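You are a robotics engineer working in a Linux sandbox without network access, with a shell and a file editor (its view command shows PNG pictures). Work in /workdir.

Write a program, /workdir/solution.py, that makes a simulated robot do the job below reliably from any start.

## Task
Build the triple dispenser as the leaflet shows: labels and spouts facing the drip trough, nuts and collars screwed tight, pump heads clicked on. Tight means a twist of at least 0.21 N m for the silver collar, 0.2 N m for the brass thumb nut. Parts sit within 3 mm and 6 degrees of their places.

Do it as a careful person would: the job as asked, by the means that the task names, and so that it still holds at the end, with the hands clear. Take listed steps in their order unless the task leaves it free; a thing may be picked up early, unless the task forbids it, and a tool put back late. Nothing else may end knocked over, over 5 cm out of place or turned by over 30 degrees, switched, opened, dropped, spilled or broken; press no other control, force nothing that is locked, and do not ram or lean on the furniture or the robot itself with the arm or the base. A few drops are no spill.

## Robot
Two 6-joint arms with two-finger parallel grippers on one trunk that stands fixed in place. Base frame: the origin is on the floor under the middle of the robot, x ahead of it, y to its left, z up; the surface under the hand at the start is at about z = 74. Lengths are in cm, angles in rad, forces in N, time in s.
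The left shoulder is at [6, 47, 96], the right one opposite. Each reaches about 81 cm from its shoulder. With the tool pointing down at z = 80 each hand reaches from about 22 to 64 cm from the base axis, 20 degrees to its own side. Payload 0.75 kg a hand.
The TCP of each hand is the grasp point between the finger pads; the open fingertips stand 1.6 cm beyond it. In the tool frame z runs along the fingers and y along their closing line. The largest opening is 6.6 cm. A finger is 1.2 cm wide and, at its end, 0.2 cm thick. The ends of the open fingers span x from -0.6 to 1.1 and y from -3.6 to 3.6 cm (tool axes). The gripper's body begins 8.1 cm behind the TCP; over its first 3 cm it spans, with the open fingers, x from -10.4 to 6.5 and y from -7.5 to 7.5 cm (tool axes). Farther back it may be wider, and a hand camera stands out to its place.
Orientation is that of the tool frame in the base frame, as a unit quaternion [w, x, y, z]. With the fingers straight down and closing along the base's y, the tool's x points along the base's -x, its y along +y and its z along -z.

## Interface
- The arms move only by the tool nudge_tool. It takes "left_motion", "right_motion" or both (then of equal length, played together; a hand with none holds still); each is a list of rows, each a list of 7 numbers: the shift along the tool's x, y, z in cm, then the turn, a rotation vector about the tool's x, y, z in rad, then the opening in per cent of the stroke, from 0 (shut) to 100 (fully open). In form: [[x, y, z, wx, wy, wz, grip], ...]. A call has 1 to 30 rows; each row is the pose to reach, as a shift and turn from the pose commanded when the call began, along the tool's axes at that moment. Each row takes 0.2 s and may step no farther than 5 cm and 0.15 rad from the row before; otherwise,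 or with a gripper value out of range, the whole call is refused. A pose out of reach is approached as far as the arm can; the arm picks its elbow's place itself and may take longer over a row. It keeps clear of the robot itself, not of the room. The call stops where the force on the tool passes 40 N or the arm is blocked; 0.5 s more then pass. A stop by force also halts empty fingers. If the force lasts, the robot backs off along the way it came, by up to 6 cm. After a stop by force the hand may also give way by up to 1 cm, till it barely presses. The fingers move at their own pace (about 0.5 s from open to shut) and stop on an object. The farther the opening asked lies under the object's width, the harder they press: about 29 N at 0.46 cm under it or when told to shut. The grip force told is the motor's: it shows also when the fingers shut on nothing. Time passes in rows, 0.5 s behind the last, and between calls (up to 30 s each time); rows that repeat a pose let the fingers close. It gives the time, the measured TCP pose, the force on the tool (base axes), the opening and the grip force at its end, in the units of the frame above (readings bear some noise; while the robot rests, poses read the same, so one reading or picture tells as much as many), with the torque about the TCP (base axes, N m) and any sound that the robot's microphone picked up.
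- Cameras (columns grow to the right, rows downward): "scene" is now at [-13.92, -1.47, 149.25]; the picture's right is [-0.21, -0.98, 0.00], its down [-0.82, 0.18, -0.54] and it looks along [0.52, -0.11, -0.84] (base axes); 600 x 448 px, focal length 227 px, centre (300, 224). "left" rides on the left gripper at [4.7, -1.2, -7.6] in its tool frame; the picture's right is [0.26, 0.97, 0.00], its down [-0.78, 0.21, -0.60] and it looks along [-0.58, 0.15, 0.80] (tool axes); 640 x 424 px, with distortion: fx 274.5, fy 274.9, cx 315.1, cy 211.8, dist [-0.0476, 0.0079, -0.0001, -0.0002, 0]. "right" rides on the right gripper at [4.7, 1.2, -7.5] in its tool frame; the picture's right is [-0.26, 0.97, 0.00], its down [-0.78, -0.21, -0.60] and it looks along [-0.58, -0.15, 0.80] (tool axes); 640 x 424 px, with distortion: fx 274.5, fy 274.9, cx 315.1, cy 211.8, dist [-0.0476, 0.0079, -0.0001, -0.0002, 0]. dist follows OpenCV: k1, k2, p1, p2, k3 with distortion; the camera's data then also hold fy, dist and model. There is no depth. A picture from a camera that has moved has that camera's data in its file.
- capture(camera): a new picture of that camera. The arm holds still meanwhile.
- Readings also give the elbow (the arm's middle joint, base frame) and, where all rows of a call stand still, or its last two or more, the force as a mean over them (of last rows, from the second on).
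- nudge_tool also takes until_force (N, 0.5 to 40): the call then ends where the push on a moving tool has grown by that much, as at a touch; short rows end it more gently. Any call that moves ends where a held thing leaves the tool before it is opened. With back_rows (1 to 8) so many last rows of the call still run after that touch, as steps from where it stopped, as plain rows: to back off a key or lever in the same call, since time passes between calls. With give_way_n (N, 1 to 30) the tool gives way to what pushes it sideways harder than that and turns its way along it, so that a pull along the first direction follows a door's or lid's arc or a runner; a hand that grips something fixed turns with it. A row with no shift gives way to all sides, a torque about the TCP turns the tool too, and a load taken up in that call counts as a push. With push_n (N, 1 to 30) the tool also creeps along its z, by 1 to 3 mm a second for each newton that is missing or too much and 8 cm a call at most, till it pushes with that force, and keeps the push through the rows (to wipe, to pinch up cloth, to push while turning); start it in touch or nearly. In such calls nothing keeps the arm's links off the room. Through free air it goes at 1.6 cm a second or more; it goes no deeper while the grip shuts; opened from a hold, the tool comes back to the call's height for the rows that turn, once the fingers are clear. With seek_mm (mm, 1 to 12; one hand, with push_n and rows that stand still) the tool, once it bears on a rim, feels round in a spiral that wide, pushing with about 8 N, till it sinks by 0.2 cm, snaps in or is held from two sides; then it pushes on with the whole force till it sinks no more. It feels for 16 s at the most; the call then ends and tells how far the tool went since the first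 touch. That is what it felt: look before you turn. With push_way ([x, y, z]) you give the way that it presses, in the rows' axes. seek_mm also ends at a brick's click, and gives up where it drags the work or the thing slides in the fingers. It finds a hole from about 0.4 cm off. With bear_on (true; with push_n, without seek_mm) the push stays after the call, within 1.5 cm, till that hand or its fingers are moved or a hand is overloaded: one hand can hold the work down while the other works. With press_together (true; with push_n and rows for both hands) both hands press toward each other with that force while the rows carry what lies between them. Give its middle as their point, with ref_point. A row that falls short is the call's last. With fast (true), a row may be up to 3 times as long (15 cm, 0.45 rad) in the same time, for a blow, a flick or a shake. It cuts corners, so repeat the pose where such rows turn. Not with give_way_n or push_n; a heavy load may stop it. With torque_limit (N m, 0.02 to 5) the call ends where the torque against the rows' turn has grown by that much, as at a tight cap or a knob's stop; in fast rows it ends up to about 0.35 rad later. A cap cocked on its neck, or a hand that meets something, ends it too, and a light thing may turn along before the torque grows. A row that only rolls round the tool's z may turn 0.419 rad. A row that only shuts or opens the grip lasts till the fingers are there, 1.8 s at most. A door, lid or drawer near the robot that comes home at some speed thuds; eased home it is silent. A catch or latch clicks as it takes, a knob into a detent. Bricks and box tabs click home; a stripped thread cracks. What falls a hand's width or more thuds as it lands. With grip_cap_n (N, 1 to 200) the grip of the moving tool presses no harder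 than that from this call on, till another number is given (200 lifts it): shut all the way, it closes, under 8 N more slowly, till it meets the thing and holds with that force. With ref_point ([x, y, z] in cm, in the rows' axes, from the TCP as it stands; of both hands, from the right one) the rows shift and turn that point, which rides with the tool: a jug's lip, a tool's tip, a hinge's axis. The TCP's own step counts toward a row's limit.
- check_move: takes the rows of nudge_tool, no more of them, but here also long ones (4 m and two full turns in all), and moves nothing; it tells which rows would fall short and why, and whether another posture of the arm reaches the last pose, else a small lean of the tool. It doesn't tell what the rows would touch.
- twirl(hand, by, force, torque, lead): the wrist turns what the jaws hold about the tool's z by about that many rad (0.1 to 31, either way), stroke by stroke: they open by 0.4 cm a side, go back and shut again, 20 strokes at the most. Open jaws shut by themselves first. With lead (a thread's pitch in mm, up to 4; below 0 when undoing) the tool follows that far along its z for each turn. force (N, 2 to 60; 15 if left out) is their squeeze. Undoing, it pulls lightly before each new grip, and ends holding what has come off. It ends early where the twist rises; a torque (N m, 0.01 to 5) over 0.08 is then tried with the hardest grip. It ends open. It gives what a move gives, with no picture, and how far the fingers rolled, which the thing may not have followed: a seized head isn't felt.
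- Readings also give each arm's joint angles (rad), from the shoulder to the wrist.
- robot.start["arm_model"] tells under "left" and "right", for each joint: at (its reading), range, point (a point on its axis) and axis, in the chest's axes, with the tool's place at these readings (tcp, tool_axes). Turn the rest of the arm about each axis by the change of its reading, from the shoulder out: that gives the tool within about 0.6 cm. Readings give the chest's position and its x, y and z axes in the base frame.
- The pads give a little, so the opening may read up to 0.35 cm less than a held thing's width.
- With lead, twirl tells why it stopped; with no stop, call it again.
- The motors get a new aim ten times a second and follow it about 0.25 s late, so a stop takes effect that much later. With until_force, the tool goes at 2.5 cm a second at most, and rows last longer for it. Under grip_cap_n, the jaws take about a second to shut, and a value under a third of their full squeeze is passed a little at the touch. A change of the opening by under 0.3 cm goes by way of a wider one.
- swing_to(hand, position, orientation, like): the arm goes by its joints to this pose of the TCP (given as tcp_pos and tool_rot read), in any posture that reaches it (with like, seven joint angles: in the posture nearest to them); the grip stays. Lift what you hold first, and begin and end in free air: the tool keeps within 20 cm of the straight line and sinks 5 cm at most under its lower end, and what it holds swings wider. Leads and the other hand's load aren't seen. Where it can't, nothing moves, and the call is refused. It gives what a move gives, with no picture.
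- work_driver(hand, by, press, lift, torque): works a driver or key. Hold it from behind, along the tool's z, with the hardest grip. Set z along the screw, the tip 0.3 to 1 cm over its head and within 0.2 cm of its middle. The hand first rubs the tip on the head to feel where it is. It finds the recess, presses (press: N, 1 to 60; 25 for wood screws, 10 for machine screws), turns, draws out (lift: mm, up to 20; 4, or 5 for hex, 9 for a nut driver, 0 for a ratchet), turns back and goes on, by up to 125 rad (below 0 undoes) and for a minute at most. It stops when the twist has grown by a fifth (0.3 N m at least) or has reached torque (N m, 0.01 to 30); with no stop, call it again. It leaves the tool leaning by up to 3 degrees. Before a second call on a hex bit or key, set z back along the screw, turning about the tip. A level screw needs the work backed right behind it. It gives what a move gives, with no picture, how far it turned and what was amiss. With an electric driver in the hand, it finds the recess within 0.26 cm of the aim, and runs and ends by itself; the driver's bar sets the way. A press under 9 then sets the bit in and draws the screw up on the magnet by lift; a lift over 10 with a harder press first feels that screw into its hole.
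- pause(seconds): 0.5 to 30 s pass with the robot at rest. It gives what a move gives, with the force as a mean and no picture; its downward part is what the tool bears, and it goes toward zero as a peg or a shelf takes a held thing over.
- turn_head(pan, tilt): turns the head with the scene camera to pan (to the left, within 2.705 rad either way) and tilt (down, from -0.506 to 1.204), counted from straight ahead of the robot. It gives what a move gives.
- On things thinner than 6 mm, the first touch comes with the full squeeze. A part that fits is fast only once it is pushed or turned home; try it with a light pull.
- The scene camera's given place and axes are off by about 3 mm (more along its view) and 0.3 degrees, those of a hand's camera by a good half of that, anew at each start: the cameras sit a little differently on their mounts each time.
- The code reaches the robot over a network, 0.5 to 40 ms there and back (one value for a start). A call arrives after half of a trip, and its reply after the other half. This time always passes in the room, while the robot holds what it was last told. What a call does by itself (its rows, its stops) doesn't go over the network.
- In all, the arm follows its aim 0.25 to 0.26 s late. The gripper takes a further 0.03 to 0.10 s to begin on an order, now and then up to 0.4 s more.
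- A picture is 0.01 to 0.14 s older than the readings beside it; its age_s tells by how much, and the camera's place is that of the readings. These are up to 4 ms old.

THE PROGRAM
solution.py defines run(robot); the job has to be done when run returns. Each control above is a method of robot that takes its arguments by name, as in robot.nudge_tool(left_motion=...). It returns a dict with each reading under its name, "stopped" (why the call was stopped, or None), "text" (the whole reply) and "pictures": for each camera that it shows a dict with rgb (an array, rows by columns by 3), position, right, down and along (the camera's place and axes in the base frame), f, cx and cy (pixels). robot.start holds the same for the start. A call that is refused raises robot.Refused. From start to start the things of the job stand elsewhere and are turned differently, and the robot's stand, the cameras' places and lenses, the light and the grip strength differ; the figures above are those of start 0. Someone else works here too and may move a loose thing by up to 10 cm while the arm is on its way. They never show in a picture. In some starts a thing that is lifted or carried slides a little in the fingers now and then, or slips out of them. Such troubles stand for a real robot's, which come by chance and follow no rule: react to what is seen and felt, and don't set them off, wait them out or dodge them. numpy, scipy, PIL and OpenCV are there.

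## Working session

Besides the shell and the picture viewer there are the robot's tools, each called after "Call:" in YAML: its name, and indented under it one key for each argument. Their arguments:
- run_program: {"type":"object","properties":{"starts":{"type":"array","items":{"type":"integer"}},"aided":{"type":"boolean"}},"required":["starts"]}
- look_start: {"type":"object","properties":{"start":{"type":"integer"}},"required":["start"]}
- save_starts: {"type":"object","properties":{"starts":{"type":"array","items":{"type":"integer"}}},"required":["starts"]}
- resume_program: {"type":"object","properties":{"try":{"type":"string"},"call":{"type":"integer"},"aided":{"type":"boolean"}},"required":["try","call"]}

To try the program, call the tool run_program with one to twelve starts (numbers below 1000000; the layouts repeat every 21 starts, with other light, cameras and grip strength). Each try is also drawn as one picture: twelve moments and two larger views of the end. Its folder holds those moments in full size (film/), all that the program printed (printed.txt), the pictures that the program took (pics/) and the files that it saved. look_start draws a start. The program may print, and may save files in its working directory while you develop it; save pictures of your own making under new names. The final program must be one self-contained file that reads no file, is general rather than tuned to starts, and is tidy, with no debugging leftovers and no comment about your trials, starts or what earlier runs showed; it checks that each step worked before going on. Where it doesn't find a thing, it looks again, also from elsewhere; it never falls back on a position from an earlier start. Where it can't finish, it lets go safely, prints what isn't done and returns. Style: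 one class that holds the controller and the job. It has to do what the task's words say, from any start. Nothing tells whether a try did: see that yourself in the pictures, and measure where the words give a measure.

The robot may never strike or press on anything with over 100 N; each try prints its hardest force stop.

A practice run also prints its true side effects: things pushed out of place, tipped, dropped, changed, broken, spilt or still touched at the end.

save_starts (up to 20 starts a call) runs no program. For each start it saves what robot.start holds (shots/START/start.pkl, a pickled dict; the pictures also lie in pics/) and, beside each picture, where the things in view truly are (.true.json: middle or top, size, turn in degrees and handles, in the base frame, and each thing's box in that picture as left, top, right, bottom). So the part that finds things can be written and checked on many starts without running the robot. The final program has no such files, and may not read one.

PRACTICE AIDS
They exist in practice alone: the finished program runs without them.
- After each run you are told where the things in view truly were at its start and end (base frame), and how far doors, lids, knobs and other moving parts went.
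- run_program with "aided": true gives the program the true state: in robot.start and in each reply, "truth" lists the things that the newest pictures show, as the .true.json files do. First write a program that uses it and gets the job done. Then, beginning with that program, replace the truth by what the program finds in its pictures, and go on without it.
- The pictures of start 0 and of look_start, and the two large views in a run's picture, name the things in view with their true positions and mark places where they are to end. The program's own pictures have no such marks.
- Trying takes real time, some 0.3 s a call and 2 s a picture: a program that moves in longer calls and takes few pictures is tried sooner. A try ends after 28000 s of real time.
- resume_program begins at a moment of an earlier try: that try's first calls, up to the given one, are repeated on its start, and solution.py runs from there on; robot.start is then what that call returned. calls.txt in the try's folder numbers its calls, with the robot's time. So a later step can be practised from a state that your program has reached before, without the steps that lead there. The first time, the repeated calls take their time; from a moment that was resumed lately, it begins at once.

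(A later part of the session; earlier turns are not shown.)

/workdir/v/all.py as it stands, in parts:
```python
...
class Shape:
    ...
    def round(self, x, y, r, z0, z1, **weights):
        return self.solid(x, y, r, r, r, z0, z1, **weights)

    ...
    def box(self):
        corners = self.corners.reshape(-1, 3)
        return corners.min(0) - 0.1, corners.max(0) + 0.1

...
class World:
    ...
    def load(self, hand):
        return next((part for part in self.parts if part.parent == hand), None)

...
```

Call:
run_program:
  starts: [20,42,53,55,56,57,58,59,60,61,64,65]
  aided: false

```text
start 20: the program ran to its end; ended at 1108 s after 742 calls; force stops 0; side effects: none; picture: runs/025_start20/film.png
truly, at the start (base frame, cm): dispenser rack middle [46.5, -13.8, 80.2], turned -91.0 degrees; shampoo bottle middle [31.8, -13.8, 80.3], turned -11.0 degrees; white pump middle [53.2, -36.4, 81.5], turned 85.0 degrees; conditioner bottle middle [47.1, 24.6, 80.3], turned -55.0 degrees; white pump middle [52.7, -41.9, 81.5], turned 85.0 degrees; body wash bottle middle [61.1, 23.4, 80.3], turned -45.0 degrees; white pump middle [52.3, -47.4, 81.5], turned 85.0 degrees; spacer sleeve middle [45.7, 11.8, 78.3], turned 110.0 degrees; spacer sleeve middle [35.0, 27.9, 78.3], turned 54.0 degrees; lock bar middle [62.1, -6.2, 75.6], turned -96.0 degrees; drip trough middle [35.9, -29.8, 75.3], turned -86.0 degrees; drip grid middle [28.4, -44.5, 75.7], turned -83.0 degrees; silver collar middle [63.5, -43.6, 74.9], turned -134.0 degrees; black pump head middle [57.9, -28.9, 75.0], turned 85.0 degrees; silver collar middle [47.1, -63.1, 74.9], turned 129.0 degrees; black pump head middle [64.1, -51.5, 75.0], turned -86.0 degrees
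truly, at the end (base frame, cm): dispenser rack middle [33.6, -8.2, 80.2], turned -92.0 degrees; shampoo bottle middle [36.2, -1.3, 81.1], turned -90.0 degrees; white pump middle [53.2, -36.4, 81.5], turned 85.0 degrees; conditioner bottle middle [35.9, -8.3, 81.1], turned -93.0 degrees; white pump middle [52.7, -41.9, 81.5], turned 85.0 degrees; body wash bottle middle [35.7, -15.3, 81.1], turned -92.0 degrees; white pump middle [52.3, -47.4, 81.5], turned 85.0 degrees; spacer sleeve middle [35.5, -21.2, 80.5], turned 120.0 degrees; spacer sleeve middle [36.3, 4.4, 80.5], turned 23.0 degrees; lock bar middle [35.9, -8.3, 85.0], turned 88.0 degrees; drip trough middle [30.2, -8.0, 76.1], turned -92.0 degrees; drip grid middle [30.1, -7.8, 76.9], turned -92.0 degrees; black pump head middle [57.9, -28.9, 75.0], turned 85.0 degrees; silver collar middle [47.1, -63.1, 74.9], turned 129.0 degrees; black pump head middle [64.1, -51.5, 75.0], turned -86.0 degrees; silver collar middle [40.7, -58.3, 74.9], turned -110.0 degrees
Trouble: the nut is not where it should be.
Trouble: the nut is not to be found.
Trouble: the nut is not to be found.
Trouble: the nut is not to be found.
Trouble: the nut is not to be found.
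Trouble: the nut is not to be found.
Trouble: the nut is not to be found.
Trouble: the nut is not to be found.
Trouble: the nut is not to be found.
Trouble: the nut is not to be found.
Giving up: the nut is not to be found.
Not fitted: 2 x nut, 3 x pump, 3 x collar, 3 x head

start 42: the program ran to its end; ended at 1795 s after 1212 calls; force stops 0; side effects: none; picture: runs/025_start42/film.png
truly, at the start (base frame, cm): dispenser rack middle [43.5, -12.2, 80.2], turned -90.0 degrees; shampoo bottle middle [41.1, 8.0, 80.3], turned -99.0 degrees; white pump middle [55.4, -35.7, 81.5], turned 86.0 degrees; conditioner bottle middle [67.8, 19.1, 80.3], turned -175.0 degrees; white pump middle [55.0, -41.2, 81.5], turned 86.0 degrees; body wash bottle middle [43.3, 37.8, 80.3], turned -125.0 degrees; white pump middle [54.5, -46.6, 81.5], turned 86.0 degrees; spacer sleeve middle [34.4, 33.1, 78.3], turned 102.0 degrees; spacer sleeve middle [47.5, 24.7, 78.3], turned 85.0 degrees; lock bar middle [63.0, -7.0, 75.6], turned -89.0 degrees; drip trough middle [30.8, -12.3, 75.3], turned -87.0 degrees; drip grid middle [31.3, -33.9, 75.7], turned -106.0 degrees; silver collar middle [57.1, -27.0, 74.9], turned -100.0 degrees; black pump head middle [64.5, -32.5, 75.0], turned 179.0 degrees; silver collar middle [42.0, -52.9, 74.9], turned -157.0 degrees; black pump head middle [32.5, -52.5, 75.0], turned -21.0 degrees
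truly, at the end (base frame, cm): dispenser rack middle [32.8, -8.0, 80.2], turned -93.0 degrees; shampoo bottle middle [35.4, -1.1, 81.1], turned -94.0 degrees; white pump middle [35.4, -1.2, 84.1], turned 135.0 degrees; conditioner bottle middle [35.0, -8.1, 81.1], turned -94.0 degrees; white pump middle [35.0, -8.1, 84.1], turned 130.0 degrees; body wash bottle middle [34.7, -15.0, 81.1], turned -94.0 degrees; white pump middle [34.7, -15.0, 84.1], turned 132.0 degrees; spacer sleeve middle [35.8, 4.7, 80.5], turned 60.0 degrees; spacer sleeve middle [34.3, -20.9, 80.5], turned 25.0 degrees; lock bar middle [35.0, -8.0, 85.0], turned -94.0 degrees; drip trough middle [29.4, -7.7, 76.1], turned -93.0 degrees; drip grid middle [29.5, -7.6, 76.9], turned -93.0 degrees; silver collar middle [35.4, -1.1, 87.0], turned 15.0 degrees; black pump head middle [33.7, -1.0, 90.7], turned -94.0 degrees; silver collar middle [34.7, -15.0, 87.0], turned -113.0 degrees; black pump head middle [33.0, -14.9, 90.7], turned -92.0 degrees
Trouble: the grid is not where it should be.
The dispenser is built.

start 53: the program ran to its end; ended at 934 s after 493 calls; force stops 0; side effects: none; picture: runs/025_start53/film.png
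truly, at the start (base frame, cm): dispenser rack middle [45.9, 3.3, 80.2], turned 83.0 degrees; shampoo bottle middle [44.6, 24.0, 80.3], turned -81.0 degrees; white pump middle [56.9, -24.1, 81.5], turned 93.0 degrees; conditioner bottle middle [57.7, 28.2, 80.3], turned 175.0 degrees; white pump middle [57.2, -29.6, 81.5], turned 93.0 degrees; body wash bottle middle [37.6, 34.9, 80.3], turned 33.0 degrees; white pump middle [57.5, -35.1, 81.5], turned 93.0 degrees; spacer sleeve middle [27.3, 45.5, 78.3], turned 79.0 degrees; spacer sleeve middle [51.3, 33.7, 78.3], turned 86.0 degrees; lock bar middle [60.7, 8.4, 75.6], turned -97.0 degrees; drip trough middle [32.4, 11.1, 75.3], turned -93.0 degrees; drip grid middle [37.8, -38.5, 75.7], turned 156.0 degrees; silver collar middle [67.5, -15.9, 74.9], turned 0.0 degrees; black pump head middle [48.8, -15.1, 75.0], turned 93.0 degrees; silver collar middle [61.0, -15.8, 74.9], turned 58.0 degrees; black pump head middle [30.4, -21.0, 75.0], turned -5.0 degrees
truly, at the end (base frame, cm): dispenser rack middle [45.9, 3.3, 80.2], turned 83.0 degrees; shampoo bottle middle [44.6, 24.0, 80.3], turned -81.0 degrees; white pump middle [56.9, -24.1, 81.5], turned 93.0 degrees; conditioner bottle middle [57.7, 28.2, 80.3], turned 175.0 degrees; white pump middle [57.2, -29.6, 81.5], turned 93.0 degrees; body wash bottle middle [37.6, 34.9, 80.3], turned 33.0 degrees; white pump middle [57.5, -35.1, 81.5], turned 93.0 degrees; spacer sleeve middle [27.3, 45.5, 78.3], turned 79.0 degrees; spacer sleeve middle [51.3, 33.7, 78.3], turned 86.0 degrees; lock bar middle [60.7, 8.4, 75.6], turned -97.0 degrees; drip trough middle [42.8, 49.1, 75.3], turned -68.0 degrees; drip grid middle [37.8, -38.5, 75.7], turned 156.0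 degrees; silver collar middle [67.5, -15.9, 74.9], turned 0.0 degrees; black pump head middle [64.2, -48.0, 74.9], turned -178.0 degrees; silver collar middle [61.0, -15.8, 74.9], turned 58.0 degrees; black pump head middle [30.4, -21.0, 75.0], turned -5.0 degrees
Trouble: the head slipped from the fingers.
Trouble: the fingers do not get around the head.
Trouble: the fingers do not get around the head.
Trouble: the fingers do not get around the head.
Trouble: the fingers do not get around the head.
Trouble: the fingers do not get around the head.
Trouble: the fingers do not get around the head.
Trouble: the fingers do not get around the head.
Trouble: the fingers do not get around the head.
Trouble: the fingers do not get around the head.
Giving up: the fingers do not get around the head.
Not fitted: 1 x trough, 1 x grid, 1 x shampoo, 1 x conditioner, 1 x body wash, 2 x sleeve, 1 x bar, 2 x nut, 3 x pump, 3 x collar, 3 x head

start 55: the program ran to its end; ended at 2073 s after 1366 calls; force stops 0; side effects: none; picture: runs/025_start55/film.png
truly, at the start (base frame, cm): dispenser rack middle [48.0, 0.2, 80.2], turned -96.0 degrees; shampoo bottle middle [61.8, 20.2, 80.3], turned -145.0 degrees; white pump middle [59.4, -23.8, 81.5], turned 80.0 degrees; conditioner bottle middle [49.2, 35.4, 80.3], turned 57.0 degrees; white pump middle [58.4, -29.2, 81.5], turned 80.0 degrees; body wash bottle middle [56.8, 48.1, 80.3], turned 58.0 degrees; white pump middle [57.5, -34.6, 81.5], turned 80.0 degrees; spacer sleeve middle [41.6, 31.7, 78.3], turned 126.0 degrees; spacer sleeve middle [57.6, 31.9, 78.3], turned 109.0 degrees; lock bar middle [62.5, -3.0, 75.6], turned -78.0 degrees; drip trough middle [36.5, -0.5, 75.3], turned -93.0 degrees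; drip grid middle [33.9, -25.6, 75.7], turned -96.0 degrees; silver collar middle [69.1, -23.2, 74.9], turned 11.0 degrees; black pump head middle [30.8, -9.7, 75.0], turned -5.0 degrees; silver collar middle [44.0, -34.7, 74.9], turned -109.0 degrees; black pump head middle [42.9, -44.1, 75.0], turned 76.0 degrees
truly, at the end (base frame, cm): dispenser rack middle [35.7, -9.0, 80.2], turned -88.0 degrees; shampoo bottle middle [37.8, -1.9, 81.1], turned -89.0 degrees; white pump middle [37.8, -1.8, 84.1], turned 106.0 degrees; conditioner bottle middle [37.9, -8.9, 81.1], turned -90.0 degrees; white pump middle [37.9, -8.8, 84.1], turned 104.0 degrees; body wash bottle middle [38.1, -15.9, 81.1], turned -90.0 degrees; white pump middle [38.1, -15.8, 84.1], turned 109.0 degrees; spacer sleeve middle [38.2, -21.7, 80.5], turned 79.0 degrees; spacer sleeve middle [37.6, 3.8, 80.5], turned 64.0 degrees; lock bar middle [38.0, -8.9, 85.0], turned 92.0 degrees; drip trough middle [32.3, -9.1, 76.1], turned 92.0 degrees; drip grid middle [32.4, -9.1, 76.9], turned -88.0 degrees; silver collar middle [37.8, -1.9, 87.0], turned -82.0 degrees; black pump head middle [36.4, -16.0, 90.7], turned -88.0 degrees; silver collar middle [37.9, -8.9, 87.0], turned -88.0 degrees; black pump head middle [36.2, -8.8, 90.7], turned -91.0 degrees
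Trouble: the head does not sit right.
Trouble: the head does not sit right.
The dispenser is built.

start 56: the program ran to its end; ended at 2073 s after 1337 calls; force stops 0; side effects: none; picture: runs/025_start56/film.png
truly, at the start (base frame, cm): dispenser rack middle [47.4, -5.5, 80.2], turned -92.0 degrees; shampoo bottle middle [36.2, 34.0, 80.3], turned -114.0 degrees; white pump middle [69.9, -22.6, 81.5], turned 81.0 degrees; conditioner bottle middle [59.7, 20.1, 80.3], turned 25.0 degrees; white pump middle [69.0, -28.1, 81.5], turned 81.0 degrees; body wash bottle middle [45.9, 16.6, 80.3], turned 162.0 degrees; white pump middle [68.1, -33.5, 81.5], turned 81.0 degrees; spacer sleeve middle [48.4, 25.2, 78.3], turned 82.0 degrees; spacer sleeve middle [47.1, 39.4, 78.3], turned 81.0 degrees; lock bar middle [59.4, -2.2, 75.6], turned -87.0 degrees; drip trough middle [31.2, 4.8, 75.3], turned -77.0 degrees; drip grid middle [26.3, -31.9, 75.7], turned -92.0 degrees; silver collar middle [30.7, -12.4, 74.9], turned 53.0 degrees; black pump head middle [37.1, -36.6, 75.0], turned 151.0 degrees; silver collar middle [56.7, -26.8, 74.9], turned 3.0 degrees; black pump head middle [34.4, -23.7, 75.0], turned 25.0 degrees
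truly, at the end (base frame, cm): dispenser rack middle [33.0, -8.2, 80.2], turned -93.0 degrees; shampoo bottle middle [35.6, -1.3, 81.1], turned -94.0 degrees; white pump middle [35.7, -1.3, 84.1], turned 82.0 degrees; conditioner bottle middle [35.3, -8.3, 81.1], turned -95.0 degrees; white pump middle [35.2, -8.2, 84.1], turned 127.0 degrees; body wash bottle middle [34.8, -15.3, 81.1], turned -94.0 degrees; white pump middle [34.8, -15.3, 84.1], turned 85.0 degrees; spacer sleeve middle [34.5, -21.0, 80.5], turned 16.0 degrees; spacer sleeve middle [36.0, 4.4, 80.5], turned 79.0 degrees; lock bar middle [35.2, -8.3, 85.0], turned -93.0 degrees; drip trough middle [29.6, -8.0, 76.1], turned -93.0 degrees; drip grid middle [29.7, -7.9, 76.9], turned -93.0 degrees; silver collar middle [34.8, -15.3, 87.0], turned -46.0 degrees; black pump head middle [33.9, -1.2, 90.7], turned -91.0 degrees; silver collar middle [35.3, -8.3, 87.0], turned 15.0 degrees; black pump head middle [33.6, -8.2, 90.7], turned -93.0 degrees
Trouble: the head is not where it should be.
Trouble: the conditioner is not where it should be.
Trouble: the bar slipped from the fingers.
The dispenser is built.

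start 57: the program ran to its end; ended at 1844 s after 1228 calls; force stops 0; side effects: none; picture: runs/025_start57/film.png
truly, at the start (base frame, cm): dispenser rack middle [48.3, 0.8, 80.2], turned -94.0 degrees; shampoo bottle middle [70.7, 27.5, 80.3], turned 5.0 degrees; white pump middle [68.8, -18.7, 81.5], turned 81.0 degrees; conditioner bottle middle [33.2, 19.5, 80.3], turned 86.0 degrees; white pump middle [68.0, -24.2, 81.5], turned 81.0 degrees; body wash bottle middle [60.6, 27.9, 80.3], turned -175.0 degrees; white pump middle [67.2, -29.6, 81.5], turned 81.0 degrees; spacer sleeve middle [44.8, 36.6, 78.3], turned 123.0 degrees; spacer sleeve middle [45.9, 30.5, 78.3], turned 99.0 degrees; lock bar middle [61.8, 3.5, 75.6], turned -94.0 degrees; drip trough middle [34.4, -2.8, 75.3], turned -88.0 degrees; drip grid middle [34.4, -25.8, 75.7], turned 91.0 degrees; silver collar middle [59.7, -21.3, 74.9], turned 85.0 degrees; black pump head middle [61.9, -49.8, 75.0], turned -7.0 degrees; silver collar middle [47.8, -34.1, 74.9], turned 145.0 degrees; black pump head middle [46.5, -22.4, 75.0], turned -163.0 degrees
truly, at the end (base frame, cm): dispenser rack middle [34.1, -8.5, 80.2], turned -90.0 degrees; shampoo bottle middle [36.4, -1.6, 81.1], turned -90.0 degrees; white pump middle [36.5, -1.6, 84.1], turned 135.0 degrees; conditioner bottle middle [36.4, -8.5, 81.1], turned -92.0 degrees; white pump middle [36.3, -8.5, 84.1], turned 131.0 degrees; body wash bottle middle [36.3, -15.6, 81.1], turned -92.0 degrees; white pump middle [36.3, -15.5, 84.1], turned 133.0 degrees; spacer sleeve middle [36.5, 4.2, 80.5], turned 84.0 degrees; spacer sleeve middle [36.3, -21.4, 80.5], turned 11.0 degrees; lock bar middle [36.4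, -8.5, 85.0], turned -91.0 degrees; drip trough middle [30.8, -8.4, 76.1], turned -90.0 degrees; drip grid middle [30.9, -8.2, 76.9], turned 90.0 degrees; silver collar middle [36.4, -1.6, 87.0], turned 117.0 degrees; black pump head middle [34.7, -8.5, 90.7], turned -91.0 degrees; silver collar middle [36.3, -15.6, 87.0], turned 161.0 degrees; black pump head middle [34.6, -15.5, 90.7], turned -91.0 degrees
Trouble: the fingers do not get around the rack.
The dispenser is built.

start 58: the program ran to its end; ended at 1768 s after 1210 calls; force stops 0; side effects: none; picture: runs/025_start58/film.png
truly, at the start (base frame, cm): dispenser rack middle [42.3, -12.2, 80.2], turned -100.0 degrees; shampoo bottle middle [51.6, 12.0, 80.3], turned 67.0 degrees; white pump middle [58.8, -29.8, 81.5], turned 98.0 degrees; conditioner bottle middle [31.8, 19.7, 80.3], turned 101.0 degrees; white pump middle [59.6, -35.3, 81.5], turned 98.0 degrees; body wash bottle middle [41.7, 14.5, 80.3], turned 9.0 degrees; white pump middle [60.3, -40.7, 81.5], turned 98.0 degrees; spacer sleeve middle [33.2, 27.9, 78.3], turned 68.0 degrees; spacer sleeve middle [43.3, 22.5, 78.3], turned 94.0 degrees; lock bar middle [59.5, -8.0, 75.6], turned -90.0 degrees; drip trough middle [29.5, -9.0, 75.3], turned 95.0 degrees; drip grid middle [37.8, -55.9, 75.7], turned 165.0 degrees; silver collar middle [38.1, -33.8, 74.9], turned -159.0 degrees; black pump head middle [33.0, -44.3, 75.0], turned -104.0 degrees; silver collar middle [51.1, -36.9, 74.9], turned 141.0 degrees; black pump head middle [60.4, -53.1, 75.0], turned 36.0 degrees
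truly, at the end (base frame, cm): dispenser rack middle [32.5, -6.9, 80.2], turned -90.0 degrees; shampoo bottle middle [34.8, 0.0, 81.1], turned -90.0 degrees; white pump middle [34.8, 0.0, 84.1], turned 135.0 degrees; conditioner bottle middle [34.8, -6.9, 81.1], turned -91.0 degrees; white pump middle [34.8, -6.8, 84.1], turned 145.0 degrees; body wash bottle middle [34.7, -13.9, 81.1], turned -92.0 degrees; white pump middle [34.8, -13.9, 84.1], turned 131.0 degrees; spacer sleeve middle [34.8, 5.8, 80.5], turned 38.0 degrees; spacer sleeve middle [34.8, -19.7, 80.5], turned 33.0 degrees; lock bar middle [34.8, -6.8, 85.0], turned -90.0 degrees; drip trough middle [29.1, -7.0, 76.1], turned 90.0 degrees; drip grid middle [29.1, -6.8, 76.9], turned -90.0 degrees; silver collar middle [34.8, 0.0, 87.0], turned -144.0 degrees; black pump head middle [33.1, 0.0, 90.7], turned -90.0 degrees; silver collar middle [34.7, -13.9, 87.0], turned 165.0 degrees; black pump head middle [33.0, -13.9, 90.7], turned -90.0 degrees
The dispenser is built.

start 59: the program ran to its end; ended at 1848 s after 1261 calls; force stops 0; side effects: none; picture: runs/025_start59/film.png
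truly, at the start (base frame, cm): dispenser rack middle [44.1, -9.0, 80.2], turned -97.0 degrees; shampoo bottle middle [41.3, 18.7, 80.3], turned 160.0 degrees; white pump middle [58.0, -28.8, 81.5], turned 87.0 degrees; conditioner bottle middle [30.4, 11.7, 80.3], turned -152.0 degrees; white pump middle [57.7, -34.3, 81.5], turned 87.0 degrees; body wash bottle middle [61.1, 15.1, 80.3], turned 103.0 degrees; white pump middle [57.4, -39.8, 81.5], turned 87.0 degrees; spacer sleeve middle [40.6, 37.9, 78.3], turned 102.0 degrees; spacer sleeve middle [44.3, 30.0, 78.3], turned 101.0 degrees; lock bar middle [59.7, -6.8, 75.6], turned -92.0 degrees; drip trough middle [30.6, -4.6, 75.3], turned -90.0 degrees; drip grid middle [35.0, -37.4, 75.7], turned 22.0 degrees; silver collar middle [31.0, -19.2, 74.9], turned -78.0 degrees; black pump head middle [41.0, -51.6, 75.0], turned -52.0 degrees; silver collar middle [49.4, -30.6, 74.9], turned 41.0 degrees; black pump head middle [50.9, -41.1, 75.0], turned -178.0 degrees
truly, at the end (base frame, cm): dispenser rack middle [32.7, -7.7, 80.2], turned -92.0 degrees; shampoo bottle middle [35.3, -0.8, 81.1], turned -94.0 degrees; white pump middle [35.3, -0.8, 84.1], turned 123.0 degrees; conditioner bottle middle [35.0, -7.8, 81.1], turned -94.0 degrees; white pump middle [35.1, -7.8, 84.1], turned 131.0 degrees; body wash bottle middle [34.7, -14.7, 81.1], turned -94.0 degrees; white pump middle [34.8, -14.8, 84.1], turned 118.0 degrees; spacer sleeve middle [35.5, 5.0, 80.5], turned 56.0 degrees; spacer sleeve middle [34.4, -20.5, 80.5], turned 114.0 degrees; lock bar middle [35.1, -7.7, 85.0], turned -92.0 degrees; drip trough middle [29.4, -7.4, 76.1], turned -92.0 degrees; drip grid middle [29.5, -7.4, 76.9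], turned 88.0 degrees; silver collar middle [34.7, -14.7, 87.0], turned -90.0 degrees; black pump head middle [33.0, -14.7, 90.7], turned -91.0 degrees; silver collar middle [35.0, -7.8, 87.0], turned 62.0 degrees; black pump head middle [33.6, -0.7, 90.7], turned -93.0 degrees
Trouble: the collar is not where it should be.
The dispenser is built.

start 60: the program ran to its end; ended at 1875 s after 1251 calls; force stops 0; side effects: none; picture: runs/025_start60/film.png
truly, at the start (base frame, cm): dispenser rack middle [53.1, -0.2, 80.2], turned -89.0 degrees; shampoo bottle middle [36.2, 48.1, 80.3], turned 83.0 degrees; white pump middle [64.7, -25.9, 81.5], turned 86.0 degrees; conditioner bottle middle [56.2, 20.7, 80.3], turned 52.0 degrees; white pump middle [64.3, -31.3, 81.5], turned 86.0 degrees; body wash bottle middle [48.5, 39.3, 80.3], turned 166.0 degrees; white pump middle [63.9, -36.8, 81.5], turned 86.0 degrees; spacer sleeve middle [46.3, 28.2, 78.3], turned 61.0 degrees; spacer sleeve middle [41.6, 39.1, 78.3], turned 113.0 degrees; lock bar middle [64.6, 3.9, 75.6], turned -89.0 degrees; drip trough middle [36.2, 1.8, 75.3], turned 62.0 degrees; drip grid middle [34.5, -29.4, 75.7], turned -99.0 degrees; silver collar middle [55.9, -27.6, 74.9], turned 71.0 degrees; black pump head middle [52.9, -20.7, 75.0], turned 38.0 degrees; silver collar middle [31.9, -12.4, 74.9], turned -9.0 degrees; black pump head middle [49.4, -33.2, 75.0], turned 21.0 degrees
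truly, at the end (base frame, cm): dispenser rack middle [36.0, -9.2, 80.2], turned -89.0 degrees; shampoo bottle middle [38.2, -2.3, 81.1], turned -90.0 degrees; white pump middle [38.2, -2.3, 84.1], turned 123.0 degrees; conditioner bottle middle [38.2, -9.2, 81.1], turned -91.0 degrees; white pump middle [38.2, -9.2, 84.1], turned 118.0 degrees; body wash bottle middle [38.4, -16.2, 81.1], turned -89.0 degrees; white pump middle [38.4, -16.2, 84.1], turned 121.0 degrees; spacer sleeve middle [38.3, -22.0, 80.5], turned 17.0 degrees; spacer sleeve middle [38.1, 3.5, 80.5], turned 69.0 degrees; lock bar middle [38.2, -9.2, 85.0], turned -89.0 degrees; drip trough middle [32.6, -9.4, 76.1], turned -89.0 degrees; drip grid middle [32.7, -9.2, 76.9], turned -89.0 degrees; silver collar middle [38.2, -2.3, 87.0], turned 103.0 degrees; black pump head middle [36.7, -16.3, 90.7], turned -88.0 degrees; silver collar middle [38.2, -9.2, 87.0], turned -62.0 degrees; black pump head middle [36.5, -2.3, 90.7], turned -90.0 degrees
The dispenser is built.

start 61: the program ran to its end; ended at 1200 s after 766 calls; force stops 0; side effects: none; picture: runs/025_start61/film.png
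truly, at the start (base frame, cm): dispenser rack middle [43.6, -7.5, 80.2], turned -89.0 degrees; shampoo bottle middle [44.1, 16.2, 80.3], turned 159.0 degrees; white pump middle [60.6, -29.2, 81.5], turned 86.0 degrees; conditioner bottle middle [28.5, 15.2, 80.3], turned -17.0 degrees; white pump middle [60.2, -34.7, 81.5], turned 86.0 degrees; body wash bottle middle [51.4, 39.1, 80.3], turned -96.0 degrees; white pump middle [59.8, -40.1, 81.5], turned 86.0 degrees; spacer sleeve middle [33.4, 26.2, 78.3], turned 97.0 degrees; spacer sleeve middle [37.8, 33.6, 78.3], turned 74.0 degrees; lock bar middle [55.4, -8.9, 75.6], turned -86.0 degrees; drip trough middle [31.6, -6.6, 75.3], turned -88.0 degrees; drip grid middle [27.4, -38.5, 75.7], turned -87.0 degrees; silver collar middle [32.4, -21.2, 74.9], turned 23.0 degrees; black pump head middle [51.4, -55.4, 75.0], turned 90.0 degrees; silver collar middle [37.1, -28.8, 74.9], turned -111.0 degrees; black pump head middle [39.7, -39.2, 75.0], turned -22.0 degrees
truly, at the end (base frame, cm): dispenser rack middle [32.7, -7.7, 80.2], turned -92.0 degrees; shampoo bottle middle [35.3, -0.9, 81.1], turned -91.0 degrees; white pump middle [60.6, -29.2, 81.5], turned 86.0 degrees; conditioner bottle middle [35.0, -7.8, 81.1], turned -93.0 degrees; white pump middle [60.2, -34.7, 81.5], turned 86.0 degrees; body wash bottle middle [34.8, -14.8, 81.1], turned -92.0 degrees; white pump middle [59.8, -40.1, 81.5], turned 86.0 degrees; spacer sleeve middle [34.6, -20.6, 80.5], turned 32.0 degrees; spacer sleeve middle [36.1, 3.4, 80.5], turned 46.0 degrees; lock bar middle [55.4, -8.9, 75.6], turned -86.0 degrees; drip trough middle [29.3, -7.6, 76.1], turned -92.0 degrees; drip grid middle [29.4, -7.4, 76.9], turned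 -92.0 degrees; silver collar middle [50.1, -38.3, 74.9], turned 113.0 degrees; black pump head middle [51.4, -55.4, 75.0], turned 90.0 degrees; silver collar middle [37.1, -28.8, 74.9], turned -111.0 degrees; black pump head middle [39.7, -39.2, 75.0], turned -22.0 degrees
Trouble: the sleeve is not where it should be.
Trouble: the sleeve is not to be found.
Trouble: the sleeve is not to be found.
Trouble: the sleeve is not where it should be.
Trouble: the sleeve is not to be found.
Trouble: the sleeve is not to be found.
Trouble: the sleeve is not to be found.
Trouble: the sleeve is not to be found.
Trouble: the sleeve is not to be found.
Trouble: the sleeve is not to be found.
Giving up: the sleeve is not to be found.
Not fitted: 1 x sleeve, 1 x bar, 2 x nut, 3 x pump, 3 x collar, 3 x head

start 64: the program ran to its end; ended at 2304 s after 1499 calls; force stops 0; side effects: none; picture: runs/025_start64/film.png
truly, at the start (base frame, cm): dispenser rack middle [51.9, 4.1, 80.2], turned -92.0 degrees; shampoo bottle middle [43.8, 28.3, 80.3], turned 1.0 degrees; white pump middle [52.6, -19.7, 81.5], turned 83.0 degrees; conditioner bottle middle [60.0, 37.2, 80.3], turned -7.0 degrees; white pump middle [51.9, -25.2, 81.5], turned 83.0 degrees; body wash bottle middle [34.5, 21.8, 80.3], turned 171.0 degrees; white pump middle [51.3, -30.6, 81.5], turned 83.0 degrees; spacer sleeve middle [34.2, 33.3, 78.3], turned 125.0 degrees; spacer sleeve middle [50.1, 31.1, 78.3], turned 117.0 degrees; lock bar middle [66.3, 6.6, 75.6], turned -88.0 degrees; drip trough middle [30.5, 6.1, 75.3], turned 92.0 degrees; drip grid middle [35.5, -24.1, 75.7], turned -84.0 degrees; silver collar middle [39.9, -1.4, 74.9], turned -155.0 degrees; black pump head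 middle [42.8, -17.0, 75.0], turned -90.0 degrees; silver collar middle [37.0, -8.9, 74.9], turned 128.0 degrees; black pump head middle [41.8, -28.4, 75.0], turned 20.0 degrees
truly, at the end (base frame, cm): dispenser rack middle [35.2, -8.6, 80.2], turned -91.0 degrees; shampoo bottle middle [37.5, -1.6, 81.1], turned -89.0 degrees; white pump middle [37.6, -1.6, 84.1], turned 114.0 degrees; conditioner bottle middle [37.4, -8.7, 81.1], turned -92.0 degrees; white pump middle [37.4, -8.7, 84.1], turned 117.0 degrees; body wash bottle middle [37.3, -15.7, 81.1], turned -91.0 degrees; white pump middle [37.3, -15.7, 84.1], turned 119.0 degrees; spacer sleeve middle [37.6, 4.2, 80.5], turned 91.0 degrees; spacer sleeve middle [37.2, -21.4, 80.5], turned 86.0 degrees; lock bar middle [37.5, -8.6, 85.0], turned -91.0 degrees; drip trough middle [31.8, -8.6, 76.1], turned -91.0 degrees; drip grid middle [31.9, -8.5, 76.9], turned -91.0 degrees; silver collar middle [37.3, -15.7, 87.0], turned -179.0 degrees; black pump head middle [35.6, -15.7, 90.7], turned -91.0 degrees; silver collar middle [37.5, -1.6, 87.0], turned 136.0 degrees; black pump head middle [35.7, -8.6, 90.7], turned -92.0 degrees
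Trouble: the fingers do not get around the bar.
Trouble: the nut is not where it should be.
Trouble: the pump is not where it should be.
Trouble: the head does not sit right.
Trouble: the head does not sit right.
The dispenser is built.

start 65: the program ran to its end; ended at 1874 s after 1254 calls; force stops 0; side effects: none; picture: runs/025_start65/film.png
truly, at the start (base frame, cm): dispenser rack middle [45.8, 6.7, 80.2], turned -92.0 degrees; shampoo bottle middle [44.2, 28.6, 80.3], turned 175.0 degrees; white pump middle [57.2, -14.6, 81.5], turned 82.0 degrees; conditioner bottle middle [58.2, 43.2, 80.3], turned 165.0 degrees; white pump middle [56.4, -20.1, 81.5], turned 82.0 degrees; body wash bottle middle [34.2, 28.5, 80.3], turned -122.0 degrees; white pump middle [55.7, -25.5, 81.5], turned 82.0 degrees; spacer sleeve middle [29.8, 39.5, 78.3], turned 125.0 degrees; spacer sleeve middle [48.8, 34.9, 78.3], turned 105.0 degrees; lock bar middle [58.4, 7.4, 75.6], turned -83.0 degrees; drip trough middle [33.4, 2.4, 75.3], turned -97.0 degrees; drip grid middle [32.1, -29.1, 75.7], turned -77.0 degrees; silver collar middle [26.7, 17.1, 74.9], turned 23.0 degrees; black pump head middle [51.4, -35.1, 75.0], turned 160.0 degrees; silver collar middle [47.8, -12.3, 74.9], turned -115.0 degrees; black pump head middle [40.2, -41.1, 75.0], turned -60.0 degrees
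truly, at the end (base frame, cm): dispenser rack middle [32.0, -6.7, 80.2], turned -88.0 degrees; shampoo bottle middle [34.0, 0.4, 81.1], turned -88.0 degrees; white pump middle [34.0, 0.4, 84.1], turned 105.0 degrees; conditioner bottle middle [34.2, -6.7, 81.1], turned -88.0 degrees; white pump middle [34.2, -6.7, 84.1], turned 120.0 degrees; body wash bottle middle [34.6, -13.6, 81.1], turned -89.0 degrees; white pump middle [34.6, -13.6, 84.1], turned 107.0 degrees; spacer sleeve middle [33.8, 6.1, 80.5], turned 83.0 degrees; spacer sleeve middle [34.8, -19.4, 80.5], turned 19.0 degrees; lock bar middle [34.4, -6.7, 85.0], turned -88.0 degrees; drip trough middle [28.7, -6.9, 76.1], turned -88.0 degrees; drip grid middle [28.7, -6.8, 76.9], turned -88.0 degrees; silver collar middle [34.0, 0.4, 87.0], turned 92.0 degrees; black pump head middle [32.5, -6.7, 90.7], turned -89.0 degrees; silver collar middle [34.2, -6.7, 87.0], turned 162.0 degrees; black pump head middle [32.9, -13.7, 90.7], turned -87.0 degrees
The dispenser is built.
```

```bash
cd /workdir; cp -r src src_025; ls runs/025_start20 runs/025_start20/pics | head -20; ls runs/025_start20/pics | wc -l; head -c 1500 runs/025_start20/calls.txt; cat crop.py; cat devlib.py
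```

```text
runs/025_start20:
calls.txt
film
film.png
pics
printed.txt
solution.py

runs/025_start20/pics:
000_left.json
000_left.png
000_right.json
000_right.png
000_scene.json
000_scene.png
003_left.json
003_left.png
007_right.json
007_right.png
009_scene.json
472
1 0.8 s swing_to
2 4.7 s nudge_tool
3 4.7 s capture
4 5.5 s swing_to
5 7.6 s nudge_tool
6 7.6 s capture
7 8.7 s turn_head
8 8.8 s capture
9 13.1 s nudge_tool
10 13.1 s capture
11 15.1 s nudge_tool
12 15.1 s capture
13 17.6 s nudge_tool
14 17.6 s capture
15 20.1 s nudge_tool
16 20.1 s capture
17 21.9 s nudge_tool
18 21.9 s capture
19 23.6 s nudge_tool
20 23.6 s capture
21 27.0 s nudge_tool
22 27.0 s capture
23 29.0 s nudge_tool
24 29.0 s capture
25 31.5 s nudge_tool
26 31.5 s capture
27 34.0 s nudge_tool
28 34.0 s capture
29 35.8 s nudge_tool
30 35.9 s capture
31 37.7 s nudge_tool
32 37.7 s capture
33 55.2 s nudge_tool
34 55.2 s capture
35 57.6 s nudge_tool
36 57.6 s capture
37 58.9 s nudge_tool
38 60.0 s nudge_tool
39 61.2 s nudge_tool
40 62.3 s nudge_tool
41 63.4 s nudge_tool
42 64.8 s nudge_tool
43 66.3 s nudge_tool
44 72.1 s nudge_tool
45 72.1 s capture
46 75.3 s nudge_tool
47 76.8 s nudge_tool
48 77.9 s nudge_tool
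49 78.6 s nudge_tool
50 79.9 s nudge_tool
51 81.5 s nudge_tool
52 87.0 s nudge_tool
53 87.1 s capture
54 89.2 s nudge_tool
55 89.2 s capture
56 90.4 s nudge_tool
57 91.5 s nudge_tool
58 92.2 s nudge_tool
59 93.5 s nudge_tool
60 95.1 s nudge_tool
61 97.0 s nudge_tool
62 97.0 s capture
63 100.1 s nudge_tool
64 100.8 s nudge_tool
65 101.6 s nudge_tool
66 102.9 s nudge_tool
67 104.4 s nudge_tool
68 108.3 s nudge_tool
69 108.3 s capture
70 110.6 s nudge_tool
71 110.6 s capture
72 111.8 s nudge_tool
73 112.9 s nudge_tool
74 114.0 s nudge_tool
75 115.1 s nudge_tool
76 from devlib import *
# crop.py size half run:k:x,y,z ...   (raw crops around a base point; suffix ! draws the overlay)
size,half=int(sys.argv[1]),float(sys.argv[2]);ims=[]
for a in sys.argv[3:]:
    run,k,c=a.rstrip('!').split(':');b,h,pic,D=shot(run,int(k));W=b.world;v=W.view(pic,h);c=np.array(c.split(','),float)
    x,y=v.project(c)[0];r=int(half*v.focal[0]/norm(c-v.T[:3,3]))
    im=overlay(W,v,1) if a.endswith('!') else np.ascontiguousarray(pic['rgb'][...,::-1])
    im=cv2.resize(cv2.getRectSubPix(im,(2*r,2*r),(float(x),float(y))),(size,size),interpolation=cv2.INTER_CUBIC)
    cv2.putText(im,f'{run[4:]}#{k}',(3,14),0,.5,(0,0,255),1);ims.append(im)
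n=max(1,1280//size);ims+=[0*ims[0]]*(-len(ims)%min(n,len(ims)))
cv2.imwrite('v/a.png',np.vstack([np.hstack(ims[i:i+n]) for i in range(0,len(ims),n)]))
import pickle,json,sys,glob
_src=''.join(open(f).read() for f in sorted(glob.glob('/workdir/'+__import__('os').environ.get('SRC','src')+'/[a-z]_*.py')))
exec(compile(_src,'/workdir/v/all.py','exec'))
open('/workdir/v/all.py','w').write(_src)
def f1(v,n=1): return '['+' '.join(f'{x:.{n}f}' for x in np.ravel(v))+']'
def restore(S):
    b=Builder.__new__(Builder);W=b.world=World();W.mean,W.cov,W.table=S['mean'].copy(),S['cov'].copy(),S['table'];W.creams=dict(S.get('creams',{}))
    for name,slot,par,local,faces,fitted,grip in S['parts']:
        p=Part(KINDS[name],slot);p.local,p.faces,p.fitted=local.copy(),faces.copy(),fitted;p.grip=None if grip is None else [*p.kind.grips,*(g for f in getattr(p.kind,"falls",()) for g in f.grips)][grip];p.parent=par;W.parts.append(p)
    for p in W.parts:
        if isinstance(p.parent,int): p.parent=W.parts[p.parent]
    for h,d in S['rd'].items():
        r=Reading.__new__(Reading);r.__dict__.update(d);W.readings[h]=r
    b.aim,b.grip,b.learned=dict(S['aim']),dict(S['grip']),S['learned'];b.lost=[W.parts[i] for i in S.get('lost',[])];b.rack=W.parts[0] if W.parts else None
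    b.adrift=set();b.ways={h:np.zeros(6) for h in HANDS};b.watching=None;b.snapped=False;b.view=None
    return b
def shot(run,k):
    D=pickle.load(open(f'/workdir/runs/{run}/shot{k}.pkl','rb'));b=restore(D['state']);pic={**D['pic'],'rgb':cv2.imdecode(D['pic']['rgb'],1)}
    b.capture=lambda cam:b.world.view(pic,cam);return b,D['h'],pic,D
def overlay(W,v,scale=1):
    im=cv2.resize(np.ascontiguousarray(v.rgb[...,::-1]),None,fx=scale,fy=scale,interpolation=cv2.INTER_CUBIC)
    for p in W.parts:
        px=outline(v,p.shape,W.place(p))[1]
        if len(px): px=outline(v,p.shape,W.place(p),W.blockers(v,p))[1]
        for x,y in ((px+.5)*scale-.5).round().astype(int): im[y:y+1+(scale>2),x:x+1+(scale>2)]=(0,255,0) if p.parent in HANDS else (0,0,255)
    return im
def set_joints(W,h,q):
    r=Reading.__new__(Reading);r.__dict__.update(vars(W.readings[h]));r.joints=q;r.pose=tool_at(h,q);W.note(h,r)
```

View /workdir/runs/025_start20/film.png

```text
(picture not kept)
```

```bash
cd /workdir; cat > pix.py <<'E'
# pix.py run width idx... : sheet of the program's own pictures
import sys,glob,cv2,numpy as np
run,w=sys.argv[1],int(sys.argv[2]);ims=[]
for k in sys.argv[3:]:
    k,*box=k.split(':');f=glob.glob(f'runs/{run}/pics/{int(k):03d}_*.png')[0];im=cv2.imread(f)
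    if box:
        x,y,r=map(int,box[0].split(','));im=cv2.getRectSubPix(im,(3*r,2*r),(x,y))
    im=cv2.resize(im,(w,w*2//3),interpolation=cv2.INTER_AREA if w<im.shape[1] else cv2.INTER_CUBIC);cv2.putText(im,f.split('/')[-1][:-4],(3,14),0,.5,(0,0,255),1);ims.append(im)
n=max(1,1290//w);ims+=[0*ims[0]]*(-len(ims)%min(n,len(ims)))
cv2.imwrite('v/a.png',np.vstack([np.hstack(ims[i:i+n]) for i in range(0,len(ims),n)]))
E
cat > plist.py <<'E'
import sys,glob,json,numpy as np
run,a,b=sys.argv[1],int(sys.argv[2]),int(sys.argv[3])
for f in sorted(glob.glob(f'runs/{run}/pics/*.json'),key=lambda f:int(f.split('/')[-1].split('_')[0])):
    k=int(f.split('/')[-1].split('_')[0])
    if a<=k<=b and 'true' not in f:
        d=json.load(open(f));print(f.split('/')[-1][:-5],np.round(d['position']).astype(int).tolist(),end='; ')
E
cat runs/025_start20/pics/003_left.json | head -c 600; echo; ls runs/025_start20/pics | tail -4; awk '$2>700 && $2<860' runs/025_start20/calls.txt | grep capture | tr '\n' ';'
```

```text
{"position": [22.09, 50.9, 113.59], "right": [0.0003, 1.0, -0.003], "down": [0.7998, 0.0015, 0.6003], "along": [0.6003, -0.0026, -0.7998], "f": 274.5, "cx": 315.1, "cy": 211.8, "fy": 274.9, "dist": [-0.0476, 0.0079, -0.0001, -0.0002, 0], "model": "radial", "age_s": 0.043}
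792_left.json
792_left.png
794_left.json
794_left.png
468 706.7 s capture;469 707.3 s capture;473 711.6 s capture;474 712.2 s capture;487 735.2 s capture;491 739.9 s capture;494 749.0 s capture;496 753.0 s capture;498 755.8 s capture;500 758.5 s capture;502 760.5 s capture;504 762.8 s capture;506 766.4 s capture;508 769.0 s capture;510 771.5 s capture;512 773.4 s capture;514 775.2 s capture;516 778.2 s capture;518 782.8 s capture;520 787.0 s capture;522 789.7 s capture;524 792.4 s capture;526 794.4 s capture;528 796.7 s capture;530 801.7 s capture;532 803.6 s capture;534 806.3 s capture;536 809.0 s capture;538 811.5 s capture;540 813.4 s capture;542 815.2 s capture;545 820.9 s capture;547 825.4 s capture;549 829.6 s capture;551 831.6 s capture;553 834.5 s capture;555 837.7 s capture;557 840.4 s capture;559 842.4 s capture;561 844.7 s capture;563 848.5 s capture;565 851.1 s capture;567 853.6 s capture;569 855.5 s capture;571 857.3 s capture;
```

```bash
cd /workdir; python3 plist.py 025_start20 505 580; echo; python3 plist.py 025_start20 0 40
```

```text
505_right [42, -6, 86]; 507_right [43, -6, 83]; 514_left [20, 1, 101]; 515_right [30, -23, 96]; 519_left [20, 1, 101]; 520_right [31, -23, 95]; 534_right [31, -23, 99]; 538_right [29, -22, 120]; 541_right [31, -8, 111]; 543_right [23, -18, 110]; 545_right [45, -20, 110]; 547_right [47, -43, 110]; 549_right [35, -44, 111]; 551_right [23, -43, 111]; 554_left [23, 18, 111]; 556_left [45, 21, 111]; 558_left [47, 43, 111]; 560_left [35, 44, 111]; 562_left [23, 42, 111]; 564_right [29, -22, 120]; 566_right [31, -8, 111]; 568_right [23, -18, 110]; 570_right [45, -20, 110]; 572_right [47, -43, 111]; 574_right [35, -45, 111]; 576_right [23, -43, 111]; 578_right [41, -16, 90]; 580_right [41, -17, 90]; 
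000_left [24, -4, 107]; 000_scene [-12, -1, 151]; 000_right [30, -33, 108]; 003_left [22, 51, 114]; 007_right [22, -51, 114]; 009_scene [-13, 0, 150]; 011_left [33, 15, 110]; 014_left [23, 18, 111]; 016_left [45, 21, 111]; 018_left [47, 43, 111]; 021_left [35, 45, 111]; 023_left [23, 42, 111]; 026_right [33, -15, 111]; 028_right [23, -18, 110]; 030_right [45, -20, 110]; 033_right [47, -43, 110]; 035_right [34, -45, 111]; 037_right [23, -43, 110]; 040_right [27, -15, 97]; 
```

```bash
cd /workdir; rm -f v/a.png; python3 pix.py 025_start20 640 16 28 534 538 541 556
```

```text
(no output)
```

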